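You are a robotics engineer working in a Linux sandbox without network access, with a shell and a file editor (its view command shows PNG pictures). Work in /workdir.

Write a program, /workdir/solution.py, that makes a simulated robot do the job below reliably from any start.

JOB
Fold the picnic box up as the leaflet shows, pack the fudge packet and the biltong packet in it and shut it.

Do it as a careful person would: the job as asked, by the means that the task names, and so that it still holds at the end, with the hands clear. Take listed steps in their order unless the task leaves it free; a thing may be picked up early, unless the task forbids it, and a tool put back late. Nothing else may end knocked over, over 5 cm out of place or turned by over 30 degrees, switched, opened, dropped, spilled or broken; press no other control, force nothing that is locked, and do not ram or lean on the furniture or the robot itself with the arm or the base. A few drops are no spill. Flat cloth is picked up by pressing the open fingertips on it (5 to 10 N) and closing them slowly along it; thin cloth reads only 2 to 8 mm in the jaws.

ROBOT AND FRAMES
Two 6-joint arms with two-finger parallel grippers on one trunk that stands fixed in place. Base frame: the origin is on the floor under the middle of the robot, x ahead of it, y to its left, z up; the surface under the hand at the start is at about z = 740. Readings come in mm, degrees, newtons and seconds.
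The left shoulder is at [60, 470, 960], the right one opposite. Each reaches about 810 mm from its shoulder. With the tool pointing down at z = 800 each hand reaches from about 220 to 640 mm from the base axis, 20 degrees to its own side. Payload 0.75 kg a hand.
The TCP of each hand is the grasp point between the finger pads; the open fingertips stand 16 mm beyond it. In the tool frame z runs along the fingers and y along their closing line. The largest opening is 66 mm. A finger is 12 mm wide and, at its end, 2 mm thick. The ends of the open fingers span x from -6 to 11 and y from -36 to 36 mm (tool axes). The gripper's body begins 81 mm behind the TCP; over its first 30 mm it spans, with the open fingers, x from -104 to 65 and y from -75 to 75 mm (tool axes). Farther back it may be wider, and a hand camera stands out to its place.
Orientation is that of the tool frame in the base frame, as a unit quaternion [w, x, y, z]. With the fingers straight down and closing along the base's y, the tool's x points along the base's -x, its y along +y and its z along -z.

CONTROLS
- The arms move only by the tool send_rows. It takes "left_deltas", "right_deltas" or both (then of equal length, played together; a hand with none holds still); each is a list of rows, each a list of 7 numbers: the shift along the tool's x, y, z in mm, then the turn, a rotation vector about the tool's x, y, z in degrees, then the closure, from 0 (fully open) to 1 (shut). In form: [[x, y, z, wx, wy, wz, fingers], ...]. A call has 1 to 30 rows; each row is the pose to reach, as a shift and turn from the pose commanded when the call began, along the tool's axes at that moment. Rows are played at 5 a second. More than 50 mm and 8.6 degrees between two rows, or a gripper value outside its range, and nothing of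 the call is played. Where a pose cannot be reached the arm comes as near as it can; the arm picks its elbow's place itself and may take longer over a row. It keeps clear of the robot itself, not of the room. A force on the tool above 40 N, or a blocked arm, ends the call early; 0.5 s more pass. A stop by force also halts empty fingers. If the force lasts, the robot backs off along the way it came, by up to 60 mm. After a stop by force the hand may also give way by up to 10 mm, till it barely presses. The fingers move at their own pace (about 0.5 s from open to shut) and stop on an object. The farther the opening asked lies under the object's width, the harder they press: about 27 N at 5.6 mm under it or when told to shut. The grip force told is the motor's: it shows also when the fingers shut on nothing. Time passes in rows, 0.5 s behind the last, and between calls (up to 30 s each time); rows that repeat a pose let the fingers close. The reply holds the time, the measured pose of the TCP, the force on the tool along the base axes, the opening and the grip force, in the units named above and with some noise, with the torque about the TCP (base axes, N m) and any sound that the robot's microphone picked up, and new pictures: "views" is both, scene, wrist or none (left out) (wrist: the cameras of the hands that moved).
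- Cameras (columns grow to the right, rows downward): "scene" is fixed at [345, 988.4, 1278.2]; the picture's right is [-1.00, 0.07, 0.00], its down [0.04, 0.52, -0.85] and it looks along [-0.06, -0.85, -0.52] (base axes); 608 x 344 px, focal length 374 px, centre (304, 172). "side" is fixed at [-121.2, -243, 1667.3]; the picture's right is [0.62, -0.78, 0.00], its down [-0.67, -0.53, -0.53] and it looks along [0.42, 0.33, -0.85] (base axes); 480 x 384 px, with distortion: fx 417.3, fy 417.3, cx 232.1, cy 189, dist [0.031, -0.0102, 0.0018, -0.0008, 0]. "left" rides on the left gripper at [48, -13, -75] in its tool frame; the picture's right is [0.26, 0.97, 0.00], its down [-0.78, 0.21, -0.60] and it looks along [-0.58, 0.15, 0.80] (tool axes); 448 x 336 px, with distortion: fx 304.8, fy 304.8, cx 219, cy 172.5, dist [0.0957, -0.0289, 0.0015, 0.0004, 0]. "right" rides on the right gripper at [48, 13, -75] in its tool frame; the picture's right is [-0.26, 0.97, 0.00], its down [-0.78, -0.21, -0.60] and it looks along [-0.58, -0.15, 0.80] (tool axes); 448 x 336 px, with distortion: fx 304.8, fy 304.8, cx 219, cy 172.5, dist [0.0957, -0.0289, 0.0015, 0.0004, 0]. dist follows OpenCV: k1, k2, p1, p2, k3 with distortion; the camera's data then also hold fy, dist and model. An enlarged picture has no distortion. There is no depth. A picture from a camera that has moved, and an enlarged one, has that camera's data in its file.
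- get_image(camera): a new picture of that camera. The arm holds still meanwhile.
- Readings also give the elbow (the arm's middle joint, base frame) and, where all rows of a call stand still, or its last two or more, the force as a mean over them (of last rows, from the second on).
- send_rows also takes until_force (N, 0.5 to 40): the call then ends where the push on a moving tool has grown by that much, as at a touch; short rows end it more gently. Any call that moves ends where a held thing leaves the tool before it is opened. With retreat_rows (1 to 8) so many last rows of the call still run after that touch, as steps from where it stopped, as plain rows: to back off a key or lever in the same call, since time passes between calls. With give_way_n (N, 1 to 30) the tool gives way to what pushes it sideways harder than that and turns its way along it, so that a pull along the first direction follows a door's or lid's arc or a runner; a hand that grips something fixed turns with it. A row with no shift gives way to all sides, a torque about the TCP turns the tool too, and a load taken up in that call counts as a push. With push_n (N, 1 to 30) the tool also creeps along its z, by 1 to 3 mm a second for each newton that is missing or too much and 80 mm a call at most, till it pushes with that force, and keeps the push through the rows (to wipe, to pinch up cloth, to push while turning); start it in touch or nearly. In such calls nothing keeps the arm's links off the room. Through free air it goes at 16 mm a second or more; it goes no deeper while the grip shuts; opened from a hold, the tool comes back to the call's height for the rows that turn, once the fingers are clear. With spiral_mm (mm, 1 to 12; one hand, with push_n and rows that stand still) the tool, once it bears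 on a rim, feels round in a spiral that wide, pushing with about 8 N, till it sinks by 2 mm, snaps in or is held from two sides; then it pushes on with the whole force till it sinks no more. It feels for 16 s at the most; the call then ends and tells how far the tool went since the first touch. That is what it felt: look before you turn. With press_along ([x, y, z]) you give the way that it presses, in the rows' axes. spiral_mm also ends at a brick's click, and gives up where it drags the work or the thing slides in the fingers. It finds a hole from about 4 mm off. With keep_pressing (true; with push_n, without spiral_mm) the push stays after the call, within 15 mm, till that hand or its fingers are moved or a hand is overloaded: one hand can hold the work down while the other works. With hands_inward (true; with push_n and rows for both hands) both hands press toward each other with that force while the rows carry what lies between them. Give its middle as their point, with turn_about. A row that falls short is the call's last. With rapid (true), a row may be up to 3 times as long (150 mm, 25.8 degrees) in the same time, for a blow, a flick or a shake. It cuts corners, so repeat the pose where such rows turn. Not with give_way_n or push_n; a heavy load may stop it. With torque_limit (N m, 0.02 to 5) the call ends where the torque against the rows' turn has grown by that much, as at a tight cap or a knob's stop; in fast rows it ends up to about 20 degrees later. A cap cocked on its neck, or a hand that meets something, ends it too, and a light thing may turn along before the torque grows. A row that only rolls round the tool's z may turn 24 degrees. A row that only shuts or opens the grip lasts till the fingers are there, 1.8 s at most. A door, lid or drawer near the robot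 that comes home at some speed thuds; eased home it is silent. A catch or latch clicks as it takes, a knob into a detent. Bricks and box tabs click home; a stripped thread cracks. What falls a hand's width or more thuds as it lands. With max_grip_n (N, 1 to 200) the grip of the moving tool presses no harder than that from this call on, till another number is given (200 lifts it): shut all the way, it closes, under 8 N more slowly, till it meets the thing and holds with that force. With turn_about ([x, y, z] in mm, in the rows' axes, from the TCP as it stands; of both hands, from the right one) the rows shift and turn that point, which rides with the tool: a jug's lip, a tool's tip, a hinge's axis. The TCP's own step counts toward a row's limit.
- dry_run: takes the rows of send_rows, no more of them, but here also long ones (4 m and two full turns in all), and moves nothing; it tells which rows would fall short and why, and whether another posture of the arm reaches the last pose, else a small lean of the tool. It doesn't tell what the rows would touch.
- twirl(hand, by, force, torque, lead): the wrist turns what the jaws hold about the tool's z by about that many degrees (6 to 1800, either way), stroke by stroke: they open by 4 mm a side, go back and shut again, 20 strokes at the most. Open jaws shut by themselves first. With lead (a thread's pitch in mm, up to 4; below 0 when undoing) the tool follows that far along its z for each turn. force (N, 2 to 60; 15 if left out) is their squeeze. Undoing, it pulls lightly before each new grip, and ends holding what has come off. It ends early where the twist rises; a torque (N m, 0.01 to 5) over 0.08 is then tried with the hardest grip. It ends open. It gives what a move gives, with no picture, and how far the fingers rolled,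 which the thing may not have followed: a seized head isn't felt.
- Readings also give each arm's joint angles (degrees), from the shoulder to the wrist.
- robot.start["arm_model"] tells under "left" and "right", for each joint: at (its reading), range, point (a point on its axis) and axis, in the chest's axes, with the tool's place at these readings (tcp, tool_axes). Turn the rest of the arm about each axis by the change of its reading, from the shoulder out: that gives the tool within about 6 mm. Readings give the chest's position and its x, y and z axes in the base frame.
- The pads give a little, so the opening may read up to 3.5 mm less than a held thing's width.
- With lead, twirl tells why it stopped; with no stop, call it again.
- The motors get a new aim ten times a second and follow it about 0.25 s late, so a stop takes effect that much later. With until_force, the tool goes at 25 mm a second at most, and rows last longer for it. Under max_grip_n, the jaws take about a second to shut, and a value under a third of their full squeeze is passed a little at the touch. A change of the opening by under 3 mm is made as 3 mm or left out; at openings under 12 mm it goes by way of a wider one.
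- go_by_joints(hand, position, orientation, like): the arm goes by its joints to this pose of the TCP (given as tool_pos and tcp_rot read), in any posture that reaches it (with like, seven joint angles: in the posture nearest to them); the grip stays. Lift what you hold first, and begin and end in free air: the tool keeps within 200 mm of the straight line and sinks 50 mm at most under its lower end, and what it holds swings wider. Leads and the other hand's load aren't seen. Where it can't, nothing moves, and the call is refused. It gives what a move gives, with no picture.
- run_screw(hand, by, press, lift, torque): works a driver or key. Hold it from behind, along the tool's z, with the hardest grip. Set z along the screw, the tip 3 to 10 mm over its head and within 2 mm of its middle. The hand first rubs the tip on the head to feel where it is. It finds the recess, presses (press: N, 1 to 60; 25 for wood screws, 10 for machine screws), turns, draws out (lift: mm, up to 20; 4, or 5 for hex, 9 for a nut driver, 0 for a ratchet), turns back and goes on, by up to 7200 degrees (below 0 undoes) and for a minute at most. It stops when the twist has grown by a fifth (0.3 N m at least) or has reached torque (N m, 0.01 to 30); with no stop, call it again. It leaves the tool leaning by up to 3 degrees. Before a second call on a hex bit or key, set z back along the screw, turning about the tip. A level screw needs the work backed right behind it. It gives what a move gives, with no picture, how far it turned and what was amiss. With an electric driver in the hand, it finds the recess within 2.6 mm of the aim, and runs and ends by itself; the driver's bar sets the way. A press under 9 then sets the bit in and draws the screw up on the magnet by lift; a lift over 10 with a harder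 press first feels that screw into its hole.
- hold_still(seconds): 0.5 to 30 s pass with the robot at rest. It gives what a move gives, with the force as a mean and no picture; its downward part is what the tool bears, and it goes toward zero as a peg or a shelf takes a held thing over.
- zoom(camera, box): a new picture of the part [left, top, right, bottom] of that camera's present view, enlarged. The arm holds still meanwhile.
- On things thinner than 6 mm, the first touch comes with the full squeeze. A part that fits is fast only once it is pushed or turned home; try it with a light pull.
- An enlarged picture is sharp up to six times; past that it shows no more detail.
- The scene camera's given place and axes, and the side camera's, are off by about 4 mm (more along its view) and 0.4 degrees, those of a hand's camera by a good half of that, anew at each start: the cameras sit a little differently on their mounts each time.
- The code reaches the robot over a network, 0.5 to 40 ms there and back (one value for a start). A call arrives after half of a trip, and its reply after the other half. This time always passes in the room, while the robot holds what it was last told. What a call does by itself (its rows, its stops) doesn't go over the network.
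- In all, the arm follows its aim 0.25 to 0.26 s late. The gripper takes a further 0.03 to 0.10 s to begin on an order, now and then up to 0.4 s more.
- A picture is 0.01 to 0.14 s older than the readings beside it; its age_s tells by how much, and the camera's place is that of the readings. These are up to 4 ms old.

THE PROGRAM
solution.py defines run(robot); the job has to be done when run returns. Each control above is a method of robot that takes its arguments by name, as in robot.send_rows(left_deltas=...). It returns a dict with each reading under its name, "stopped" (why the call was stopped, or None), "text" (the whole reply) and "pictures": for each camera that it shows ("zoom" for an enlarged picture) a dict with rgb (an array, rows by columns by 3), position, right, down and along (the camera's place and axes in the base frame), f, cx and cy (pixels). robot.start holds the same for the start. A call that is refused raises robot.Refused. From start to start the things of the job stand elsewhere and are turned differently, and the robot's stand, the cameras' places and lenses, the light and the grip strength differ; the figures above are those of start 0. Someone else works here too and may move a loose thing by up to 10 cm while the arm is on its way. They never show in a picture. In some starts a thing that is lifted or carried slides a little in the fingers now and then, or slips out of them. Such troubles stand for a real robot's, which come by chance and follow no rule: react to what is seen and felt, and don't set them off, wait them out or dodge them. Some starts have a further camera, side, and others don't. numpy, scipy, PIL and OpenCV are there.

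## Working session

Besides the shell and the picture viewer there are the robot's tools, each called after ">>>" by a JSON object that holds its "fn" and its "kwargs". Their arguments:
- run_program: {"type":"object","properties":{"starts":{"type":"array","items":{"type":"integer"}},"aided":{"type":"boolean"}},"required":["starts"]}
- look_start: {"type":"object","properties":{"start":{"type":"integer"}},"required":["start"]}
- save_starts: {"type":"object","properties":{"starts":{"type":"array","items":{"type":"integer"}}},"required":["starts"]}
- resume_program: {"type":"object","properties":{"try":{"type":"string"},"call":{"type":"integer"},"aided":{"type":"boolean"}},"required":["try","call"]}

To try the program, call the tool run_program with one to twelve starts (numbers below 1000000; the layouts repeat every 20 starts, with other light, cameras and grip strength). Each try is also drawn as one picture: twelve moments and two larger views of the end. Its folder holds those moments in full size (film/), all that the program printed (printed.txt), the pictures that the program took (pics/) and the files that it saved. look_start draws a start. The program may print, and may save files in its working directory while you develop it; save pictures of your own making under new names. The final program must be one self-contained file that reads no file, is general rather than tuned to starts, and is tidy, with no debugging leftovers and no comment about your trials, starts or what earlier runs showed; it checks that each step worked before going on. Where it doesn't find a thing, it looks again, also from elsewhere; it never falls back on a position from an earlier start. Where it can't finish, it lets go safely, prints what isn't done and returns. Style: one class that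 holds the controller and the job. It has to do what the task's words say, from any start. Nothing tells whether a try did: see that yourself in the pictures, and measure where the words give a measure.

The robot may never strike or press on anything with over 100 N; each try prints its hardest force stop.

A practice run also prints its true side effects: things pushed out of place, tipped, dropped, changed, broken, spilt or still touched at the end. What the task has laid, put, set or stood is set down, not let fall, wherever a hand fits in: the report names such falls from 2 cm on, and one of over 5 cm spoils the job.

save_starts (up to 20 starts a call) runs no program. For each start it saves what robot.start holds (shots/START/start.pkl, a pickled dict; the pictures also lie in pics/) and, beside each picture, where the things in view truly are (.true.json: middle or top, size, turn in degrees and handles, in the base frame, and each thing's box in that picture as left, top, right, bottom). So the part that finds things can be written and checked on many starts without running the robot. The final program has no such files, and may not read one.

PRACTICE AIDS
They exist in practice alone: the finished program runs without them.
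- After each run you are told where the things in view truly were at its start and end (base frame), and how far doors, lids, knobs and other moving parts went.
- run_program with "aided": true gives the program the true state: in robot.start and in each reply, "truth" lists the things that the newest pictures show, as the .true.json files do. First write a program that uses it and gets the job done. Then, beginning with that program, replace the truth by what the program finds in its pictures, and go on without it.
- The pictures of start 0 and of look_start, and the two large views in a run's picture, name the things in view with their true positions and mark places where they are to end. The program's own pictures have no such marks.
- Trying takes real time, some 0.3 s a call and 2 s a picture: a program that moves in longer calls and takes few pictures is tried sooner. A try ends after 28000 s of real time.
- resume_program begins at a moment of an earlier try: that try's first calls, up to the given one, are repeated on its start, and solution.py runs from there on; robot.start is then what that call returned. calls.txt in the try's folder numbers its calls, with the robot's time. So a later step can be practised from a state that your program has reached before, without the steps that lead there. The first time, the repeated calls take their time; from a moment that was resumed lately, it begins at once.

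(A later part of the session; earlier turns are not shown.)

```bash
cd /workdir; cat src/p1.py src/p2.py src/p3.py
```

```text
"""Fold the picnic box as its leaflet shows, pack the two packets in it and shut it.

Lengths are in mm, angles in degrees, forces in N. The box frame has its origin on the table under
the middle of the floor panel, u across the box (away from the robot), v toward the lid and z up.
"""
import math
import re
from functools import partial
from itertools import islice, product
from types import SimpleNamespace

import cv2
import numpy as np
from scipy.optimize import least_squares
from scipy.spatial.transform import Rotation


def vec(*values):
    return np.array(values, float)


def sin(angle):
    return math.sin(math.radians(angle))


def cos(angle):
    return math.cos(math.radians(angle))


def atan2(y, x):
    return math.degrees(math.atan2(y, x))


def norm(v):
    return float(np.linalg.norm(v))


def rot(turn):
    """The matrix of a rotation vector."""
    return cv2.Rodrigues(np.radians(np.asarray(turn, float)))[0]


def unrot(matrix):
    """The rotation vector of a matrix."""
    axis = vec(matrix[2, 1] - matrix[1, 2], matrix[0, 2] - matrix[2, 0], matrix[1, 0] - matrix[0, 1]) / 2
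    return axis * atan2(norm(axis), (np.trace(matrix) - 1) / 2) / max(norm(axis), 1e-12)


def rx(angle):
    return rot((angle, 0, 0))


def ry(angle):
    return rot((0, angle, 0))


def rz(angle):
    return rot((0, 0, angle))


def to(point=None, rotation=None, gap=None, force=None):
    """A waypoint of a fingertip, with the force that it is to exert. What is left out stays as it was."""
    return point, rotation, gap, force


def mirrored(outline, across=1, along=1):
    return [(u * across, v * along) for u, v in outline]


def cuboid(low, high, count=2):
    """Points along the edges of a cuboid."""
    grid = np.stack(np.meshgrid(*[np.linspace(0, 1, count)] * 3), -1).reshape(-1, 3)
    return vec(*low) + grid[(grid % 1 == 0).sum(1) >= 2] * (vec(*high) - vec(*low))


TABLE = 740.0
NONE, UP = vec(0, 0, 0), vec(0, 0, 1)
DOWN = np.diag([-1.0, 1.0, -1.0])

# The arms: six joints, soft and with friction.
JOINT_RANGE = vec((-175, 175), (-104, 70), (2, 178), (-175, 175), (-105, 126), (-175, 175))
UPPER_ARM, FOREARM, HAND = vec(60, 0, 300), 300.0, 200.0
STIFFNESS = np.radians(vec(60, 265, 227, 60, 45, 10.4))  # N m per degree
FRICTION = vec(0.24, 0, 0.44, 0.13, 0.13, 0.3)  # degrees by which a joint trails its command
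LOAD_FRICTION = vec(0, 1.3, 0, 0, 0, 0)  # more of that for each metre of the hand's lever
SAG = vec(0, 2.2, 1.7, 2.6, 1.35, 0)  # degrees by which a joint hangs for each metre of that lever
WIDEST = 66.0
HAND_SHAPE = np.vstack([
    cuboid((-22, -75, -111), (27, 75, -81), 9),
    cuboid((-104, -24, -152), (-25, 24, -104), 5),
    cuboid((-32, -35, -230), (32, 35, -120), 5),
    *[np.linspace((tip, 35 * side, 16), (root, 61 * side, -75), 8)
      for side in (1, -1) for tip, root in ((-2.5, -20), (7.5, 25))]])
FINGER = vec(*[(x, y, z) for z, xs, ys in ((17, (-4, 9), (32, 37)), (-40, (-20, 25), (32, 55))) for x in xs for y in ys])
HAND_CAMERA = cuboid((39, 3, -97), (62, 23, -68), 3)
SHELF_FRONT, SHELF_BOTTOM, SHELF_TOP = 158.0, 790.0, 833.0
KEEP_OUT = 19.0  # the robot's own margin round its shelf
LEAFLET_LEAN, LEAFLET_HEIGHT = 0.364, 270.0
# Spread of what is calibrated: joint zeros, shoulder place, camera place, camera turn.
CALIBRATION_MEAN = vec(0, 0, 0, 0, 0, 0, 2, 0, 1, 0, 0, 0, 0, 0, 0)
CALIBRATION_SPREAD = vec(1, 1, 1, 3, 3, 3, 4, 4, 4, 2.5, 2.5, 2.5, 0.25, 0.25, 0.25)

# The blank. Each panel: its parent, a point on its crease, the crease's axis and its outline.
CARD = 2.8
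SIDE = [(86.5, -88.3), (139.7, -88.3), (139.7, 88.3), (86.5, 88.3)]
EAR = [(89.5, 88.2), (137.7, 88.2), (137.7, 128), (127.7, 147.5), (89.5, 147.5)]
WING = [(82.2, 151), (90, 152.5), (99.5, 158.5), (109, 169), (118, 183), (126.7, 200), (126.7, 293), (82.2, 310.5)]
INNER = [(30, -202.5), (32.5, -205.3), (63.5, -205.3), (66, -202.5), (81.5, -202.5), (83.7, -151.3)]
PANELS = {
    "floor": (None, None, None, [(-86.5, -91.5), (86.5, -91.5), (86.5, 91.7), (-86.5, 91.7)]),
    "far side": ("floor", (86.5, 0), (0, -1), SIDE),
    "near side": ("floor", (-86.5, 0), (0, 1), mirrored(SIDE, -1)),
    "far back ear": ("far side", (0, 88.2), (1, 0), EAR),
    "near back ear": ("near side", (0, 88.2), (1, 0), mirrored(EAR, -1)),
    "far front ear": ("far side", (0, -88.2), (-1, 0), mirrored(EAR, 1, -1)),
    "near front ear": ("near side", (0, -88.2), (-1, 0), mirrored(EAR, -1, -1)),
    "front wall": ("floor", (0, -91.5), (-1, 0), [(-88, -144.5), (88, -144.5), (88, -91.5), (-88, -91.5)]),
    "wall top": ("front wall", (0, -144.5), (-1, 0), [(-84, -151.3), (84, -151.3), (84, -144.5), (-84, -144.5)]),
    "inner wall": ("wall top", (0, -151.3), (-1, 0), INNER + mirrored(INNER, -1)[::-1]),
    "back wall": ("floor", (0, 91.7), (1, 0), [(-86.5, 91.7), (86.5, 91.7), (86.5, 144.7), (-86.5, 144.7)]),
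    "lid": ("back wall", (0, 144.7), (1, 0), [(-82.2, 144.7), (82.2, 144.7), (82.2, 318.1), (-82.2, 318.1)]),
    "far wing": ("lid", (82.2, 0), (0, -1), WING),
    "near wing": ("lid", (-82.2, 0), (0, 1), mirrored(WING, -1)),
    "flap": ("lid", (0, 318.1), (1, 0), [(-77.5, 318.1), (77.5, 318.1), (65.7, 361.5), (-65.7, 361.5)]),
}
FAR_NEAR = {1: "far", -1: "near"}
PACKETS = {"biltong": vec(120, 50, 22), "fudge": vec(110, 45, 22)}
PACKET_PLACES = {"biltong": 32, "fudge": -34}  # u of each packet in the box
PACKET_GRIP = 5.5

# The packets wait beyond PARKING_Y. That sets the box's lowest y while the tray is folded, while the wings are,
# and while it is packed.
TRAY_Y, WING_Y, PACKING_Y, PARKING_Y, HIGHEST_Y = 42.0, -82.0, -45.0, -190.0, 140.0
# The v of the left and of the right hand while they look at a part of the box.
WATCH_TRAY, WATCH_FRONT, WATCH_LID, WATCH_BOX = (170, -170), (170, -260), (400, 0), (300, -170)


class PicnicBoxJob:
    """The controller of both arms, the reading of the hand cameras and the job itself."""

    def __init__(self, robot):
        self.robot = robot
        self.reading = robot.start
        self.left, self.right = self.arms = [self.new_arm("left", 1), self.new_arm("right", -1)]
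        self.rims = {name: self.rim_points(panel[3]) for name, panel in PANELS.items()}
        self.surveys = []
        self.leaflet_x, self.edge_x, self.end_y = math.inf, -math.inf, -math.inf  # the free part of the table
        self.box = None  # x, y and yaw of the box frame
        self.folds = {name: 0.0 for name in PANELS if name != "floor"}
        self.expected = {}  # the folds that were worked on since the last look
        self.views, self.watched = [], None
        self.packets = {}  # x, y and yaw of each
        self.landing = None  # while a packet is carried: the fingertips' height at which it stands on the table
        self.creased, self.clicked = set(), False

    # ---- Kinematics ----

    def new_arm(self, name, side):
        picture = self.robot.start["pictures"][name]
        arm = SimpleNamespace(name=name, side=side, shoulder=vec(60, 470 * side, 960), fix=CALIBRATION_MEAN.copy(),
                              gap=WIDEST, trim=np.zeros(6), green=None)
        point, rotation = self.read_pose(arm)
        left, _, right = np.linalg.svd(np.stack([picture["right"], picture["down"], picture["along"]], 1))
        arm.mount = rotation.T @ (picture["position"] - point), rotation.T @ left @ right
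        self.resync(arm)
        return arm

    def read_pose(self, arm):
        w, x, y, z = self.reading[arm.name + "_tcp_rot"]
        return vec(*self.reading[arm.name + "_tool_pos"]), Rotation.from_quat([x, y, z, w]).as_matrix()

    def read_joints(self, arm):
        return self.inverse(arm, *self.read_pose(arm))

    @staticmethod
    def links(arm, q):
        """The tool's pose for these joint angles, with each joint's axis and a point on it."""
        base = rz(q[0])
        elbow = arm.shoulder + base @ ry(q[1]) @ UPPER_ARM
        fore = base @ ry(q[1] + q[2])
        wrist = elbow + fore[:, 2] * FOREARM
        twist = fore @ rz(q[3])
        tool = twist @ ry(q[4]) @ rz(q[5])
        axes = [UP, base[:, 1], base[:, 1], fore[:, 2], twist[:, 1], tool[:, 2]]
        return wrist + tool[:, 2] * HAND, tool, axes, [arm.shoulder, arm.shoulder, elbow, wrist, wrist, wrist]

    @staticmethod
    def inverse(arm, point, rotation):
        x, y, z = point - rotation[:, 2] * HAND - arm.shoulder
        upper, offset = norm(UPPER_ARM), atan2(UPPER_ARM[0], UPPER_ARM[2])
        bend = (x * x + y * y + z * z - upper ** 2 - FOREARM ** 2) / (2 * upper * FOREARM)
        if abs(bend) > 1:
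            raise RuntimeError(f"the {arm.name} arm does not reach that far")
        bend = math.degrees(math.acos(bend))
        rise = atan2(math.hypot(x, y), z) - atan2(FOREARM * sin(bend), upper + FOREARM * cos(bend))
        wrist = (rz(atan2(y, x)) @ ry(rise + bend)).T @ rotation
        return vec(atan2(y, x), rise - offset, bend + offset, atan2(wrist[1, 2], wrist[0, 2]),
                   atan2(math.hypot(wrist[0, 2], wrist[1, 2]), wrist[2, 2]), atan2(wrist[2, 1], -wrist[2, 0]))

    def true_pose(self, arm, q, fix=None):
        """Where the tool truly is when the motors read these angles."""
        fix = arm.fix if fix is None else fix
        point, rotation = self.links(arm, q + fix[:6])[:2]
        return point + fix[6:9], rotation

    def joints_for(self, arm, point, rotation):
        q = self.inverse(arm, point - arm.fix[6:9], rotation) - arm.fix[:6]
        if (q < JOINT_RANGE[:, 0] + 2).any() or (q > JOINT_RANGE[:, 1] - 2).any():
            raise RuntimeError(f"a joint of the {arm.name} arm would be at its end")
        return q

    @staticmethod
    def tip(finger=0, gap=0.0):
        """The tip of a finger (+1 or -1 along the tool's y) or, with 0, the point between both tips."""
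        return vec(2.5, finger * gap / 2, 16)

    def tip_pose(self, arm, finger=0, q=None):
        """The place of a fingertip and the tool's rotation: as aimed at, or at the given joint angles."""
        point, rotation = self.true_pose(arm, arm.q if q is None else q)
        return point + rotation @ self.tip(finger, arm.gap), rotation

    def torques(self, arm, q, force, place=NONE):
        """The joint torques of a force at a place of the tool."""
        point, rotation, axes, pivots = self.links(arm, q + arm.fix[:6])
        return (np.cross(point + rotation @ place - np.array(pivots), force) * axes).sum(1) / 1000

    def tip_error(self, arm, finger=0):
        return self.tip_pose(arm, finger, self.read_joints(arm))[0] - self.tip_pose(arm, finger)[0]

    def hand_points(self, arm, q, true=True):
        point, rotation = self.true_pose(arm, q) if true else self.links(arm, q)[:2]
        return point + np.vstack([HAND_SHAPE, HAND_CAMERA * (1, -arm.side, 1)]) @ rotation.T

    @staticmethod
    def from_shelf(points):
        ahead, beyond = points[:, 0] - SHELF_FRONT, np.maximum(points[:, 2] - SHELF_TOP, SHELF_BOTTOM - points[:, 2])
        return np.where((ahead > 0) & (beyond > 0), np.hypot(ahead, beyond), np.maximum(ahead, beyond)).min()

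    def room(self, arm, q):
        """How many mm this posture has to spare toward the robot's shelf and the leaflets."""
        points = self.hand_points(arm, q)
        height = points[:, 2] - TABLE
        leaflet = np.maximum(self.leaflet_x + LEAFLET_LEAN * height - points[:, 0], height - LEAFLET_HEIGHT).min()
        return min(self.from_shelf(self.hand_points(arm, q, False)) - KEEP_OUT, self.from_shelf(points) - 6, leaflet - 6)

    def room_at(self, arm, point, rotation, finger=0, gap=0.0):
        """The same for a pose of a fingertip, with the arm's reach counted in."""
        try:
            q = self.joints_for(arm, point - rotation @ self.tip(finger, gap), rotation)
        except RuntimeError:
            return -100.0
        return min(self.room(arm, q), q[2] - 30, 67 - q[1], q[4] - 12)

    # ---- Moving the arms ----

    def call(self, control, **arguments):
        try:
            self.reading = getattr(self.robot, control)(**arguments)
        except self.robot.Refused as refusal:
            raise RuntimeError(str(refusal)) from None
        self.clicked |= "click" in str(self.reading.get("heard", ""))
        return self.reading

    def relax(self, arm):
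        """Take the measured pose as the aim."""
        arm.q, arm.force, arm.load, arm.trail = self.read_joints(arm), NONE, np.zeros(6), np.zeros(6)

    def resync(self, arm):
        """Take it as the command too, as the robot does at a stop."""
        self.relax(arm)
        arm.command, arm.zeroed = self.read_pose(arm), False

    def rezero(self, arm):
        """Command the present aim as an absolute pose, so that the rows start from a known one again."""
        arm.trim = np.zeros(6)
        arm.command = point, rotation = self.links(arm, self.leading(arm))[:2]
        x, y, z, w = Rotation.from_matrix(rotation).as_quat().tolist()
        self.call("go_by_joints", hand=arm.name, position=point.tolist(), orientation=[w, x, y, z],
                  like=list(self.reading[arm.name + "_joint angles"]))
        arm.zeroed = True

    def row(self, arm, point, rotation, gap, force=NONE, finger=0):
        """One step of a path: joint angles, opening, force, and how far that force bends the joints."""
        q = self.joints_for(arm, point - rotation @ self.tip(finger, gap), rotation)
        return q, gap, force, self.torques(arm, q, force, self.tip(finger, gap)) / STIFFNESS

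    def line(self, arm, aims, finger=0, mm=25, newtons=5):
        """The rows that take a fingertip straight from waypoint to waypoint."""
        last, rows = (*self.tip_pose(arm, finger), arm.gap, arm.force), []
        for aim in aims:
            aim = [old if new is None else new for old, new in zip(last, aim)]
            shift, turn, widening, push = aim[0] - last[0], unrot(last[1].T @ aim[1]), aim[2] - last[2], aim[3] - last[3]
            count = math.ceil(max(1e-6, norm(shift) / mm, norm(turn) / 6.5, abs(widening) / 22, norm(push) / newtons))
            rows += [self.row(arm, last[0] + shift * s, last[1] @ rot(turn * s), last[2] + widening * s, last[3] + push * s, finger)
                     for s in np.arange(1, count + 1) / count]
            last = aim
        return rows

    def swing(self, arm, start, end, gap):
        """The rows that take the joints evenly from one posture to another."""
        poses = [self.links(arm, start + (end - start) * s)[:2] for s in np.linspace(0, 1, 9)]
        count = math.ceil(8 * max(max(1e-6, norm(b[0] - a[0]) / 40, norm(unrot(a[1].T @ b[1])) / 7.5) for a, b in zip(poses, poses[1:])))
        return [(start + (end - start) * s, gap, NONE, np.zeros(6)) for s in np.arange(1, count + 1) / count]

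    def still(self, arm, count=1, gap=None):
        return [(arm.q, arm.gap if gap is None else gap, arm.force, arm.load)] * count

    def leading(self, arm):
        """The angles to command so that the soft, sticky joints come to their aim."""
        lever = self.torques(arm, arm.q, -UP)
        return arm.q + arm.load - SAG * lever + arm.trail * (FRICTION + LOAD_FRICTION * np.abs(lever)) + arm.trim

    def command_for(self, arm, row):
        """Make this row the aim. Returns the pose to command, kept off the robot's shelf."""
        q, arm.gap, arm.force, load = row
        arm.trail = np.clip(arm.trail + (q + load - arm.q - arm.load) / 0.12, -1, 1)
        arm.q, arm.load = q, load
        q = self.leading(arm)
        (point, rotation), hand = self.links(arm, q)[:2], self.hand_points(arm, q, False)
        ahead = next((x for x in np.arange(0, 6, 0.5) if self.from_shelf(hand + (x, 0, 0)) > KEEP_OUT), 6)
        self.tight(arm, ahead)  # dbg
        return point + (ahead, 0, 0), rotation

    def play(self, *moves, **options):
        """Play (arm, rows) pairs together. A stop raises, unless only a held thing left the fingers."""
        self.watched = None
        while any(rows for _, rows in moves):
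            done, deltas, ends = 0, {arm.name + "_deltas": [] for arm, _ in moves}, []
            starts = last = [arm.command for arm, _ in moves]
            while len(ends) <= 26 and any(rows[done:] for _, rows in moves):
                poses = [self.command_for(arm, (rows[done:] or self.still(arm))[0]) for arm, rows in moves]
                steps = [(b[0] - a[0], unrot(a[1].T @ b[1])) for a, b in zip(last, poses)]
                count = math.ceil(max(max(1e-6, norm(shift) / 48, norm(turn) / 8.4) for shift, turn in steps))
                for (arm, _), start, (point, rotation), (shift, turn) in zip(moves, starts, last, steps):
                    deltas[arm.name + "_deltas"] += [
                        [*(start[1].T @ (point + shift * s - start[0])).tolist(), *unrot(start[1].T @ rotation @ rot(turn * s)).tolist(),
                         float(np.clip(1 - arm.gap / WIDEST, 0, 1))] for s in np.arange(1, count + 1) / count]
                ends += [done] * count
                done, last = done + 1, poses
            final = not any(rows[done:] for _, rows in moves)
            reply = self.call("send_rows", **deltas, **{key: value for key, value in options.items() if final or key != "views"})
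            for (arm, _), pose in zip(moves, last):
                arm.command = pose
            if reply["stopped"] and "left the tool" in reply["stopped"]:
                for arm in self.arms:
                    arm.command, arm.zeroed = self.read_pose(arm), False
                done = ends[int(re.search(r"row (\d+)", reply["stopped"])[1]) - 1]
                moves = [(arm, next((rows[done:] for mover, rows in moves if mover is arm), None) or self.still(arm)) for arm in self.arms]
                continue
            if reply["stopped"]:
                for arm in self.arms:
                    self.resync(arm)
                raise RuntimeError(reply["stopped"])
            short = next((f"{key}: {value}" for key, value in reply.items() if "out of reach" in key), None)
            if short:
                for (arm, _), (point, rotation) in zip(moves, starts):
                    delta = deltas[arm.name + "_deltas"][int(re.search(r"row (\d+)", short)[1]) - 1]
                    arm.command, arm.zeroed = (point + rotation @ delta[:3], rotation @ rot(delta[3:6])), False
                    self.relax(arm)
                raise RuntimeError(short)
            moves = [(arm, rows[done:]) for arm, rows in moves]

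    def move(self, arm, *aims, finger=0, mm=25, newtons=5, **options):
        self.play((arm, self.line(arm, aims, finger, mm, newtons)), **options)

    def settle(self, *arms):
        """Trim the commands until the free hands have come to their aims."""
        for _ in range(3):
            off = [arm for arm in arms if norm(self.tip_error(arm)) > 1.2]
            if not off:
                return
            for arm in off:
                lag = arm.q - self.read_joints(arm)
                lag *= np.abs(lag) > 0.08
                arm.trail = np.where(lag != 0, np.sign(lag), arm.trail)
                arm.trim = np.clip(arm.trim + 0.8 * lag, -2, 2)
            self.play(*[(arm, self.still(arm)) for arm in off])

    def free_height(self):
        """A height for the fingertips that clears the box."""
        top = TABLE if self.box is None else np.vstack(self.panels(self.box, self.folds))[:, 2].max()
        return max(top + 35, TABLE + 90)

    def rise(self, *arms):
        """Take the load off these hands and lift them straight up until they are clear."""
        moves, height = [], self.free_height()
        for arm in arms:
            point = min((self.tip_pose(arm, finger)[0] for finger in (1, -1)), key=lambda tip: tip[2])
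            aims = [to(force=NONE)] * bool(arm.force.any())
            aims += [to(self.tip_pose(arm)[0] + UP * (height - point[2]))] * bool(point[2] < height - 8)
            moves.append((arm, self.line(arm, aims, newtons=10)))
        self.play(*moves)
        for arm in arms:
            if not arm.zeroed:
                self.rezero(arm)

    def fly(self, *goals, **options):
        """Bring free hands, each given with a fingertip's pose, an opening and that finger, above the box to there."""
        self.rise(*[goal[0] for goal in goals])
        moves, height = [], self.free_height()
        for arm, point, rotation, gap, finger in goals:
            end = self.row(arm, vec(*point[:2], max(point[2], height)), rotation, gap, NONE, finger)[0]
            routes = [self.swing(arm, arm.q, end, gap)]
            for lift in (50, 100):
                middle, turned = self.true_pose(arm, (arm.q + end) / 2)
                if min(self.room(arm, row[0]) for row in routes[-1]) < 0:
                    via = self.joints_for(arm, middle + UP * lift, turned)
                    routes.append(self.swing(arm, arm.q, via, gap) + self.swing(arm, via, end, gap))
            moves.append((arm, routes[-1] + routes[-1][-1:]))
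        self.play(*moves, **options)

    def hop(self, *goals):
        """The same, and then straight down to the pose. The first approach after a look checks that the box has stayed."""
        options = {"views": "wrist"} if self.watched else {}
        self.fly(*goals, **options)
        self.check_box()
        self.play(*[(arm, self.line(arm, [to(point)], finger, 20)) for arm, point, _, _, finger in goals], **options)
        self.check_box()
        self.settle(*[goal[0] for goal in goals])
```

```bash
cd /workdir; cat src/p4.py src/p5.py
```

```text
    # ---- The model of the box ----

    @staticmethod
    def rim_points(outline):
        """Points along a panel's outline: u, v, the rim's direction and its outward normal."""
        outline = np.array(outline, float)
        outward = np.sign(cv2.contourArea(outline.astype(np.float32), True))
        rows = []
        for start, end in zip(outline, np.roll(outline, -1, 0)):
            length = norm(end - start)
            way = (end - start) / length
            rows += [(*(start + way * s), *way, way[1] * outward, -way[0] * outward) for s in np.arange(3, length - 2.9, 5)]
        return np.array(rows)

    @staticmethod
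    def panel_frames(box, folds):
        """For each panel the rotation and shift that take its flat u, v into the base frame."""
        frames = {"floor": (rz(box[2]), vec(box[0], box[1], TABLE + CARD / 2))}
        for name, (parent, crease, axis, _) in list(PANELS.items())[1:]:
            rotation, shift = frames[parent]
            turned = rotation @ rot(vec(*axis, 0) * folds[name])
            frames[name] = turned, shift + (rotation - turned) @ vec(*crease, 0)
        return frames

    def panels(self, box, folds):
        return [np.array(PANELS[name][3]) @ rotation[:, :2].T + shift
                for name, (rotation, shift) in self.panel_frames(box, folds).items()]

    @staticmethod
    def packet_corners(name, pose, floor=TABLE):
        size = PACKETS[name]
        return [cuboid(size * (-0.5, -0.5, 0), size * (0.5, 0.5, 1)) @ rz(pose[2]).T + (pose[0], pose[1], floor)]

    def at(self, u, v, z, box=None):
        """A point of the box frame in the base frame."""
        x, y, yaw = self.box if box is None else box
        return vec(x, y, TABLE) + rz(yaw) @ vec(u, v, z)

    def way(self, u, v, z=0):
        return rz(self.box[2]) @ vec(u, v, z)

    def tool(self, lean=0, roll=0, turn=0, box=None):
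        """Fingers down and closing along v; then turned about z, rolled toward +u and leant toward -v."""
        return rz((self.box if box is None else box)[2]) @ rx(lean) @ ry(roll) @ rz(turn) @ DOWN

    def arc(self, u, v, outward):
        """The function that gives a point of a panel's outer face from the panel's angle and the distance from its crease."""
        crease = self.at(u, v, CARD / 2)
        return lambda angle, radius: (crease + outward * (radius * cos(angle) + CARD / 2 * sin(angle))
                                      + UP * (radius * sin(angle) - CARD / 2 * cos(angle)))

    def on_lid(self, wall, lid, along, out=0):
        """A point of the lid for these folds: along from its crease and out from its middle plane."""
        slope = wall + lid
        return self.at(0, 91.7 + 53 * cos(wall) + along * cos(slope) + out * sin(slope),
                       CARD / 2 + 53 * sin(wall) + along * sin(slope) - out * cos(slope))

    # ---- Pictures ----

    def camera_pose(self, arm, q, fix=None):
        fix = arm.fix if fix is None else fix
        point, rotation = self.true_pose(arm, q, fix)
        return point + rotation @ (arm.mount[0] + fix[9:12]), rotation @ arm.mount[1] @ rot(fix[12:15])

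    def view_of(self, arm, picture):
        """Sort a hand camera's pixels by their colour, which is taken relative to that of the table."""
        rgb = cv2.GaussianBlur(picture["rgb"].astype(np.float32), (0, 0), 0.8) + 4
        warm, blue, light = np.log(rgb[..., 0] / rgb[..., 1]), np.log(rgb[..., 2] / rgb[..., 1]), rgb.max(2)
        greenish = (warm < -0.01) & (2 * warm + blue < -0.28) & (blue < -0.03) & (blue > -0.55) & (light > 70) & (light < 245)
        if greenish.mean() > 0.04 or arm.green is None:
            arm.green = np.median(warm[greenish]), np.median(blue[greenish])
        warm, blue, lit = warm - arm.green[0], blue - arm.green[1], light > 48
        colours = {
            "table": lit & (warm < 0.09) & (blue < 0.13) & (blue > -0.2),
            "card": lit & ((warm > 0.24) | (light > 250) & (warm > 0.12)) & (warm < 0.66) & (blue < -0.03) & (blue > -0.9 * warm - 0.04),
            "white": (light > 150) & (warm > 0.07) & (warm < 0.34) & (blue > 0.06),
            "ground": lit & (warm > 0.6) & (blue < -0.45) & (blue < -0.6 * warm),
            "fudge": (light > 80) & (warm > 0.08) & (blue < -0.3) & (blue < 0.1 - 2.2 * warm),
            "biltong": lit & (warm > 0.62) & (blue > -0.22 * warm),
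        }
        free = np.ones(light.shape, np.uint8)
        for finger in (1, -1):
            pixels = self.project(picture, (FINGER * (1, finger, 1) - arm.mount[0]) @ arm.mount[1])
            cv2.fillConvexPoly(free, cv2.convexHull(np.stack(pixels, 1).astype(np.int32)), 0)
        colours = {name: cv2.morphologyEx(mask * free, cv2.MORPH_OPEN, np.ones((3, 3))).astype(np.float32) for name, mask in colours.items()}
        q = self.read_joints(arm)
        view = SimpleNamespace(arm=arm, q=q, lens=picture, colours=colours, tint=(rgb[..., 0] - rgb[..., 1]) / (rgb.sum(2) + 40))
        view.eye, view.axes = self.camera_pose(arm, q)
        return view

    @staticmethod
    def project(lens, rays):
        """The columns and rows of directions given in a camera's axes."""
        x, y = (rays[..., i] / np.maximum(rays[..., 2], 1e-3) for i in (0, 1))
        k1, k2, p1, p2, k3 = lens.get("dist", (0, 0, 0, 0, 0))
        r2 = np.minimum(x * x + y * y, 1.5)
        scale = 1 + r2 * (k1 + r2 * (k2 + r2 * k3))
        column = lens["cx"] - 0.5 + lens["f"] * (x * scale + 2 * p1 * x * y + p2 * (r2 + 2 * x * x))
        row = lens["cy"] - 0.5 + lens.get("fy", lens["f"]) * (y * scale + p1 * (r2 + 2 * y * y) + 2 * p2 * x * y)
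        return [np.clip(a, -9999, 9999).astype(np.float32) for a in (column, row)]

    def sample(self, view, image, places):
        """What an image of this view shows at places (x, y) of the table; 0 outside the picture."""
        rays = (np.concatenate([places, np.full_like(places[..., :1], TABLE)], -1) - view.eye) @ view.axes
        return cv2.remap(image, *self.project(view.lens, rays), cv2.INTER_LINEAR)

    @staticmethod
    def shadow(eye, points):
        """The places of the table that these points hide from an eye."""
        return eye[:2] + (points[:, :2] - eye[:2]) * ((eye[2] - TABLE) / np.maximum(eye[2] - points[:, 2], 20))[:, None]

    @staticmethod
    def grid(corner, shape, cell):
        return np.stack(np.meshgrid(np.arange(shape[1]), np.arange(shape[0])), -1) * float(cell) + corner

    @staticmethod
    def paint(outlines, corner, shape, cell):
        mask = np.zeros(shape, np.uint8)
        for outline in outlines:
            cv2.fillConvexPoly(mask, cv2.convexHull(np.round((outline - corner) / cell * 16).astype(np.int32)), 1, shift=4)
        return mask

    @staticmethod
    def evidence(view, thing):
        """For each pixel: +1 where it speaks for this thing, below 0 where it speaks against it."""
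        colours = view.colours
        if thing == "card":
            return colours["card"] - colours["table"] - 0.5 * (colours["ground"] + colours["white"])
        own = cv2.morphologyEx(colours[thing], cv2.MORPH_CLOSE, np.ones((9, 9)))
        return own - (1 - own) * (colours["table"] + colours["ground"] + 0.5 * colours["card"])

    def match(self, views, thing, solids, guess, reach, turns, cell):
        """The pose (x, y, yaw) near a guess at which a shape covers most of its colour, and that area."""
        steps = int(reach / cell)
        shapes = [[[self.shadow(view.eye, solid) for solid in solids(guess + (0, 0, turn))] for turn in turns] for view in views]
        extent = np.vstack([outline for by_view in shapes for shape in by_view for outline in shape])
        corner = extent.min(0) - cell
        size = tuple(((extent.max(0) - corner) / cell + 2).astype(int)[::-1])
        places = self.grid(corner - steps * cell, np.add(size, 2 * steps), cell)
        scores = 0
        for view, by_view in zip(views, shapes):
            seen = self.sample(view, self.evidence(view, thing), places)
            scores = scores + np.array([cv2.matchTemplate(seen, self.paint(shape, corner, size, cell).astype(np.float32), cv2.TM_CCORR)
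                                        for shape in by_view]) * cell ** 2
        offsets = np.arange(-steps, steps + 1) * cell
        scores -= np.hypot(offsets, offsets[:, None]) + np.abs(turns)[:, None, None] * 0.5
        weights = np.exp((scores - scores.max()) / (12 * cell)) * (scores > scores.max() - 36 * cell)
        turn, row, column = np.unravel_index(scores.argmax(), scores.shape)
        near = np.ix_(*(np.arange(max(i - 3, 0), min(i + 4, n)) for i, n in zip((turn, row, column), scores.shape)))
        weights = weights[near] / weights[near].sum()
        return guess + [(weights * a).sum() for a in (offsets[near[2]], offsets[near[1]], np.asarray(turns)[near[0]])], scores.max()

    def edges(self, view, box, folds, reach):
        """Where the picture shows card against table near the outline that the model throws on the table."""
        frames = self.panel_frames(box, folds)
        corner = box[:2] - 600
        covered = self.paint([self.shadow(view.eye, panel) for panel in self.panels(box, folds)], corner, (1200, 1200), 1)
        found = []
        for name, (rotation, shift) in frames.items():
            rim = self.rims[name]
            eye = rotation.T @ (view.eye - shift)
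            rim_hidden = ((eye[:2] - rim[:, :2]) * rim[:, 4:6]).sum(1) < 0
            local = np.c_[rim[:, :2], rim_hidden * np.sign(eye[2]) * CARD / 2]
            points = local @ rotation.T + shift
            places = self.shadow(view.eye, points)
            along, out = (self.shadow(view.eye, points + rim[:, i:i + 2] @ rotation[:, :2].T) - places for i in (2, 4))
            normals = along[:, ::-1] * (1, -1) / np.linalg.norm(along, axis=1)[:, None]
            normals *= np.sign((normals * out).sum(1))[:, None]
            free = [covered[tuple(np.clip(places + normals * d - corner + 0.5, 0, 1199).astype(int).T[::-1])] == 0 for d in (3, 7)]
            keep = free[0] & free[1]
            found.append(np.c_[np.full(keep.sum(), len(found)), local[keep], places[keep], normals[keep]])
        found = np.vstack(found)
        places, normals = found[:, 4:6], found[:, 6:8]
        rays = np.c_[places, np.full(len(places), TABLE)] - view.eye
        distance = np.linalg.norm(rays, axis=1)
        pixel = distance / view.lens["f"] / np.sqrt(1 - ((rays[:, :2] * normals).sum(1) / distance) ** 2)
        offsets = np.arange(-reach - 5, reach + 5.1, 0.5)
        lines = places[:, None] + (offsets * pixel[:, None])[..., None] * normals[:, None]
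        tint, card, table = (self.sample(view, image, lines) for image in (view.tint, view.colours["card"], view.colours["table"]))
        step = (tint[:, 7:-13] - tint[:, 13:-7]) * (np.maximum(card[:, :-20], card[:, 4:-16]) > 0.5) * (np.maximum(table[:, 20:], table[:, 16:-4]) > 0.5)
        best = (step * np.exp(-(offsets[10:-10] / reach / 1.5) ** 2)).argmax(1)
        rows = np.arange(len(best))
        good = step[rows, best] > 0.02
        hits = lines[rows, best + 10]
        return SimpleNamespace(panel=found[good, 0].astype(int), local=found[good, 1:4], normals=normals[good], pixel=pixel[good],
                               rays=(np.c_[hits, np.full(len(hits), TABLE)] - view.eye)[good] @ view.axes)

    def fit(self, views, box, folds, spread, reaches):
        """Fit the cameras' pose, the box's pose and the folds to the edges in these views.

        spread holds how unsure the first of these 6 + 3 + 14 numbers are; the others stay.
        """
        def state(x):
            moved = [SimpleNamespace(**{**vars(view), "eye": view.eye + x[:3], "axes": rot(x[3:6]) @ view.axes}) for view in views]
            x = np.r_[x, np.zeros(9 + len(folds) - len(x))]
            return moved, box + x[6:9], {name: angle + change for (name, angle), change in zip(folds.items(), x[9:])}

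        def misses(x):
            moved, pose, angles = state(x)
            rotations, shifts = (np.array(a) for a in zip(*self.panel_frames(pose, angles).values()))
            return np.concatenate([
                ((self.shadow(view.eye, np.einsum("nij,nj->ni", rotations[edge.panel], edge.local) + shifts[edge.panel])
                  - self.shadow(view.eye, view.eye + edge.rays @ view.axes.T)) * edge.normals).sum(1) / edge.pixel
                for view, edge in zip(moved, seen)])

        x, prior = np.zeros(len(spread)), np.diag(1 / np.square(spread))
        for reach in reaches:
            moved, pose, angles = state(x)
            seen = [self.edges(view, pose, angles, reach) for view in moved]
            miss = misses(x)
            if len(miss) < 15:
                return None
            slopes = np.stack([(misses(x + step) - miss) / 0.01 for step in np.eye(len(x)) * 0.01], 1)
            change = np.zeros(len(x))
            for width in np.maximum(0.7, reach / vec(3, 4, 6, 8, 10, 12)):
                left = miss + slopes @ change
                weights = 0.3 / width ** 2 / (1 + (left / width / 2) ** 2) ** 2
                information = slopes.T @ (slopes * weights[:, None])
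                change -= np.linalg.solve(information + prior, slopes.T @ (weights * left) + prior @ (x + change))
            x += change
        moved, pose, angles = state(x)
        return SimpleNamespace(views=moved, box=pose, folds=angles, information=information, agreeing=int((np.abs(left) < 1.5).sum()),
                               unsure=np.sqrt(np.diag(np.linalg.inv(information + prior))),
                               wrong=np.mean([sum(self.mismatch(view, pose, angles)) for view in moved]))

    def mismatch(self, view, box, folds, slack=2):
        """The areas in which a view shows table for the model's card, and card on the table beside it."""
        corner, shape = box[:2] - (330, 330), (250, 220)
        places = self.grid(corner, shape, 3)
        model = self.paint([self.shadow(view.eye, panel) for panel in self.panels(box, folds)], corner, shape, 3)
        kernel = np.ones((2 * slack + 1,) * 2, np.uint8)
        beside = (cv2.dilate(model, np.ones((21, 21))) - cv2.dilate(model, kernel)) * (places[..., 0] < self.leaflet_x)
        return [9.0 * cv2.erode((self.sample(view, view.colours[colour], places) > 0.9) * mask, np.ones((2, 2))).sum()
                for colour, mask in (("table", cv2.erode(model, kernel)), ("card", beside))]

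    # ---- Calibration on the flat blank ----

    def sight_blank(self, view, box):
        """Where a camera truly is relative to the flat blank, and how well each direction of that is known."""
        rough, area = self.match([view], "card", lambda pose: self.panels(pose, self.folds), box, 70, np.arange(-9, 10, 3), 4)
        fit = area > 3000 and self.fit([view], rough, self.folds, vec(15, 15, 15, 4, 4, 4), (24, 16, 10, 6, 4, 3))
        if not fit or fit.agreeing < 30 or fit.wrong > 1500:
            return None
        spread = np.linalg.inv(fit.information + np.eye(6) * 1e-6) + np.diag(vec(0.3, 0.3, 0.3, 0.06, 0.06, 0.06) ** 2)
        return SimpleNamespace(view=view, eye=fit.views[0].eye, axes=fit.views[0].axes, box=fit.box,
                               weight=np.linalg.cholesky(np.linalg.inv(spread)).T)

    def adjust(self):
        """Find both arms' errors, and the blank's pose in each survey, that explain all sightings best."""
        def misses(x):
            rows = [(x[:30] - np.tile(CALIBRATION_MEAN, 2)) / np.tile(CALIBRATION_SPREAD, 2)]
            for survey, box in zip(self.surveys, x[30:].reshape(-1, 3)):
                for sight in survey.sights:
                    arm = sight.view.arm
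                    eye, axes = self.camera_pose(arm, sight.view.q, x[:15] if arm is self.left else x[15:30])
                    back = rz(sight.box[2] - box[2])
                    eye = self.at(0, 0, 0, sight.box) + back @ (eye - self.at(0, 0, 0, box))
                    rows.append(sight.weight @ np.r_[eye - sight.eye, unrot(back @ axes @ sight.axes.T)])
            return np.concatenate(rows)

        start = np.concatenate([arm.fix for arm in self.arms] + [survey.box for survey in self.surveys])
        x = least_squares(misses, start, method="lm", max_nfev=8 * len(start)).x
        self.left.fix, self.right.fix = x[:15], x[15:30]
        errors = iter(np.linalg.norm(misses(x)[30:].reshape(-1, 6), axis=1))
        for survey, box in zip(self.surveys, x[30:].reshape(-1, 3)):
            survey.box = box
            for sight in survey.sights:
                sight.error = next(errors)

    def snap(self, *poses):
        """Take a picture with each of these hands, given with its fingertips' pose."""
        self.fly(*[(arm, point, rotation, WIDEST, 0) for arm, point, rotation in poses], views="wrist")
        return [self.view_of(arm, self.reading["pictures"][arm.name]) for arm, _, _ in poses]

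    def overview(self, shift=0):
        """Six views of the table from high up."""
        views = []
        for poses in ((((320, 330, 1075), ry(28)), ((320, -230, 1075), ry(28))),
                      (((360, 170, 1055), rx(-30) @ rz(90)), ((360, -200, 1055), rx(30) @ rz(-90))),
                      (((360, 430, 1035), rx(-5) @ rz(-90)), ((330, -70, 1035), ry(20) @ rx(15)))):
            views += self.snap(*[(arm, vec(*point) + (0, shift, 0), turn @ DOWN) for arm, (point, turn) in zip(self.arms, poses)])
        return views

    def close_ups(self):
        """Six views of the flat blank, each with the hand turned in another way."""
        views = []
        for pair in (((0, 130, rx(-5) @ rz(-90)), (0, -50, rx(10) @ rz(90))),
                     ((20, 250, rx(-30) @ ry(15)), (20, -110, rx(35) @ ry(15))),
                     ((0, 280, rx(-10) @ rz(90)), (0, -190, rx(35) @ rz(-90)))):
            poses = []
            for arm, (u, v, turn) in zip(self.arms, pair):
                x, y, z = self.at(u, v, 0) - turn @ DOWN @ (arm.mount[0] + 290 * arm.mount[1][:, 2] - self.tip())
                while y > 0 and self.room_at(arm, vec(np.clip(x, 290, 380), y, z), turn @ DOWN) < 0:
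                    y -= 20
                poses.append((arm, vec(np.clip(x, 290, 380), y, z), turn @ DOWN))
            views += self.snap(*poses)
        return views

    def calibrate(self, views):
        """Add these views of the flat blank to the calibration. Tells whether they agree well enough for that."""
        sights = [sight for sight in (self.sight_blank(view, self.box) for view in views) if sight]
        survey, fixes = SimpleNamespace(box=self.box, sights=sights), [arm.fix for arm in self.arms]
        self.surveys.append(survey)
        while all(sum(sight.view.arm is arm for sight in sights) >= 2 for arm in self.arms) and len(sights) >= 0.55 * len(views):
            self.adjust()
            worst = int(np.argmax([sight.error for sight in sights]))
            self.note("calibrate", np.array([sight.error for sight in sights]), survey.box)  # dbg
            if sights[worst].error < 3.5:
                self.box = survey.box
                for view in views:
                    view.eye, view.axes = self.camera_pose(view.arm, view.q)
                return True
            del sights[worst]
        self.surveys.pop()
        self.left.fix, self.right.fix = fixes
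        return False

    # ---- Finding things ----

    def find_blank(self, views):
        self.box, area = self.match(views, "card", lambda pose: self.panels(pose, self.folds), vec(340, 140, 0), 240, np.arange(-60, 61, 4), 6)
        return area > 60000

    def measure_table(self, views):
        """Find the table's near edge, its right end and the foot of the leaflets."""
        places = self.grid(vec(100, -700), (600, 350), 2)
        table, white, ground = (sum(self.sample(view, view.colours[name], places) for view in views) for name in ("table", "white", "ground"))

        def border(profile):
            total = np.cumsum(profile)
            return 2 * np.flatnonzero(total >= total.max() - 0.2 * np.abs(profile).max())[[0, -1]].mean() + 1

        self.leaflet_x = 100 + border((table - white)[250:].sum(0))
        self.edge_x = 100 + border((ground + 0.02 - table)[250:400].sum(0))
        self.end_y = -700 + border((ground + 0.02 - table)[:, 90:190].sum(1))

    def find_packet(self, name, views, reach=400):
        """Find a packet within reach of where it was last seen. Tells whether it is there."""
        solid = partial(self.packet_corners, name)
        pose, area = self.match(views, name, solid, self.packets.get(name, vec(360, -100, 0)), reach, np.arange(-90, 90, 10), 4)
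        if area < 2500:
            return False
        self.packets[name] = self.match(views, name, solid, pose, 8, np.arange(-8, 8.1, 2), 1)[0]
        self.note("packet", name, self.packets[name], area)  # dbg
        return True

    def survey(self):
        """Find the blank, the packets and the free part of the table, and calibrate the arms on the blank."""
        for shift in (0, 60, -60, 0):
            views = self.overview(shift)
            if self.find_blank(views):
                views += self.close_ups()
                if self.calibrate(views) and all(self.find_packet(name, views) for name in PACKETS):
                    return self.measure_table(views)
        raise RuntimeError("the blank or a packet cannot be seen")

    def scan_folds(self, views, box):
        """The angles of the folds that were worked on at which the box's outline best fits these views."""
        corner, shape = box[:2] - 450, (330, 300)
        seen = [self.sample(view, self.evidence(view, "card"), self.grid(corner, shape, 3)) for view in views]

        def score(folds):
            panels = self.panels(box, folds)
            area = sum(9 * (image * self.paint([self.shadow(view.eye, panel) for panel in panels], corner, shape, 3)).sum()
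                       for view, image in zip(views, seen))
            return area - 1.5 * sum(abs(folds[name] - angle) for name, angle in self.expected.items())

        results = []
        for folds in ({**self.folds, **self.expected}, self.folds):
            for name in list(self.expected) * 2:
                angles = [folds[name], *range(-60 if "ear" in name else 0, 130, 5)]
                folds = max(({**folds, name: angle} for angle in angles), key=score)
            results.append(folds)
        return max(results, key=score)

    def read_box(self, views):
        """Bring the box's pose and folds up to date from these views. Tells whether they show it well enough."""
        box, fits = self.box, []
        for reach in (0, 24, 180):
            if reach:
                folds = fits[-1].folds if fits else {**self.folds, **self.expected}
                box = self.match(views, "card", lambda pose: self.panels(pose, folds), self.box, reach, np.arange(-8, 9) * (1 + reach / 90), 4)[0]
            folds = self.scan_folds(views, box)
            spread = [0.01] * 6 + [6, 6, 2] + [5 if name in self.expected else 2 if abs(angle) > 2 else 0.5 for name, angle in folds.items()]
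            fit = self.fit(views, box, folds, spread, (14, 8, 5, 3))
            fits += [fit] if fit else []
            self.note("fit", reach, fit and (fit.box, fit.agreeing, fit.wrong, fit.unsure[6:9]))  # dbg
            if fit and fit.wrong < 400 and fit.agreeing > 40 and (fit.unsure[6:9] < (1.5, 1.5, 0.7)).all():
                self.box, self.folds, self.expected = fit.box, fit.folds, {}
                return True
        return False

    def look(self, watch):
        """Look at the box with both hands; where it is not seen well, also from other places."""
        if self.watched == watch:
            return
        self.views = []
        for u, v, z, lean in ((0, 0, 200, 50), (-50, 40, 260, 42), (40, -40, 290, 35)):
            x = np.clip(self.box[0] + u, 280, 420)
            self.views += self.snap(*[(arm, vec(x, self.box[1] + place + v * arm.side, TABLE + z), rx(-arm.side * lean) @ rz(90 * arm.side) @ DOWN)
                                      for arm, place in zip(self.arms, watch)])
            if self.read_box(self.views):
                self.watched = watch
                return
        raise RuntimeError("the box cannot be made out")

    def check_box(self):
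        """Raise if the pictures of the last reading show the table where the box should be."""
        for arm in self.arms:
            if arm.name in self.reading.get("pictures", {}):
                missing = self.mismatch(self.view_of(arm, self.reading["pictures"][arm.name]), self.box, self.folds, 4)[0]
                self.note("missing", missing)  # dbg
                if missing > 600:
                    self.expected = {}
                    raise RuntimeError("the box has been moved")

    def seek_packet(self, name):
        """Look for a packet from above, first where it was and then all over the table."""
        y = min(self.packets[name][1] - 130, 0)
        if not self.find_packet(name, self.snap((self.right, vec(np.clip(self.packets[name][0], 290, 420), y, 980), rx(45) @ rz(-90) @ DOWN)), 160):
            if not any(self.find_packet(name, self.overview(shift), 500) for shift in (0, -100)):
                raise RuntimeError(f"the {name} packet cannot be seen")
```

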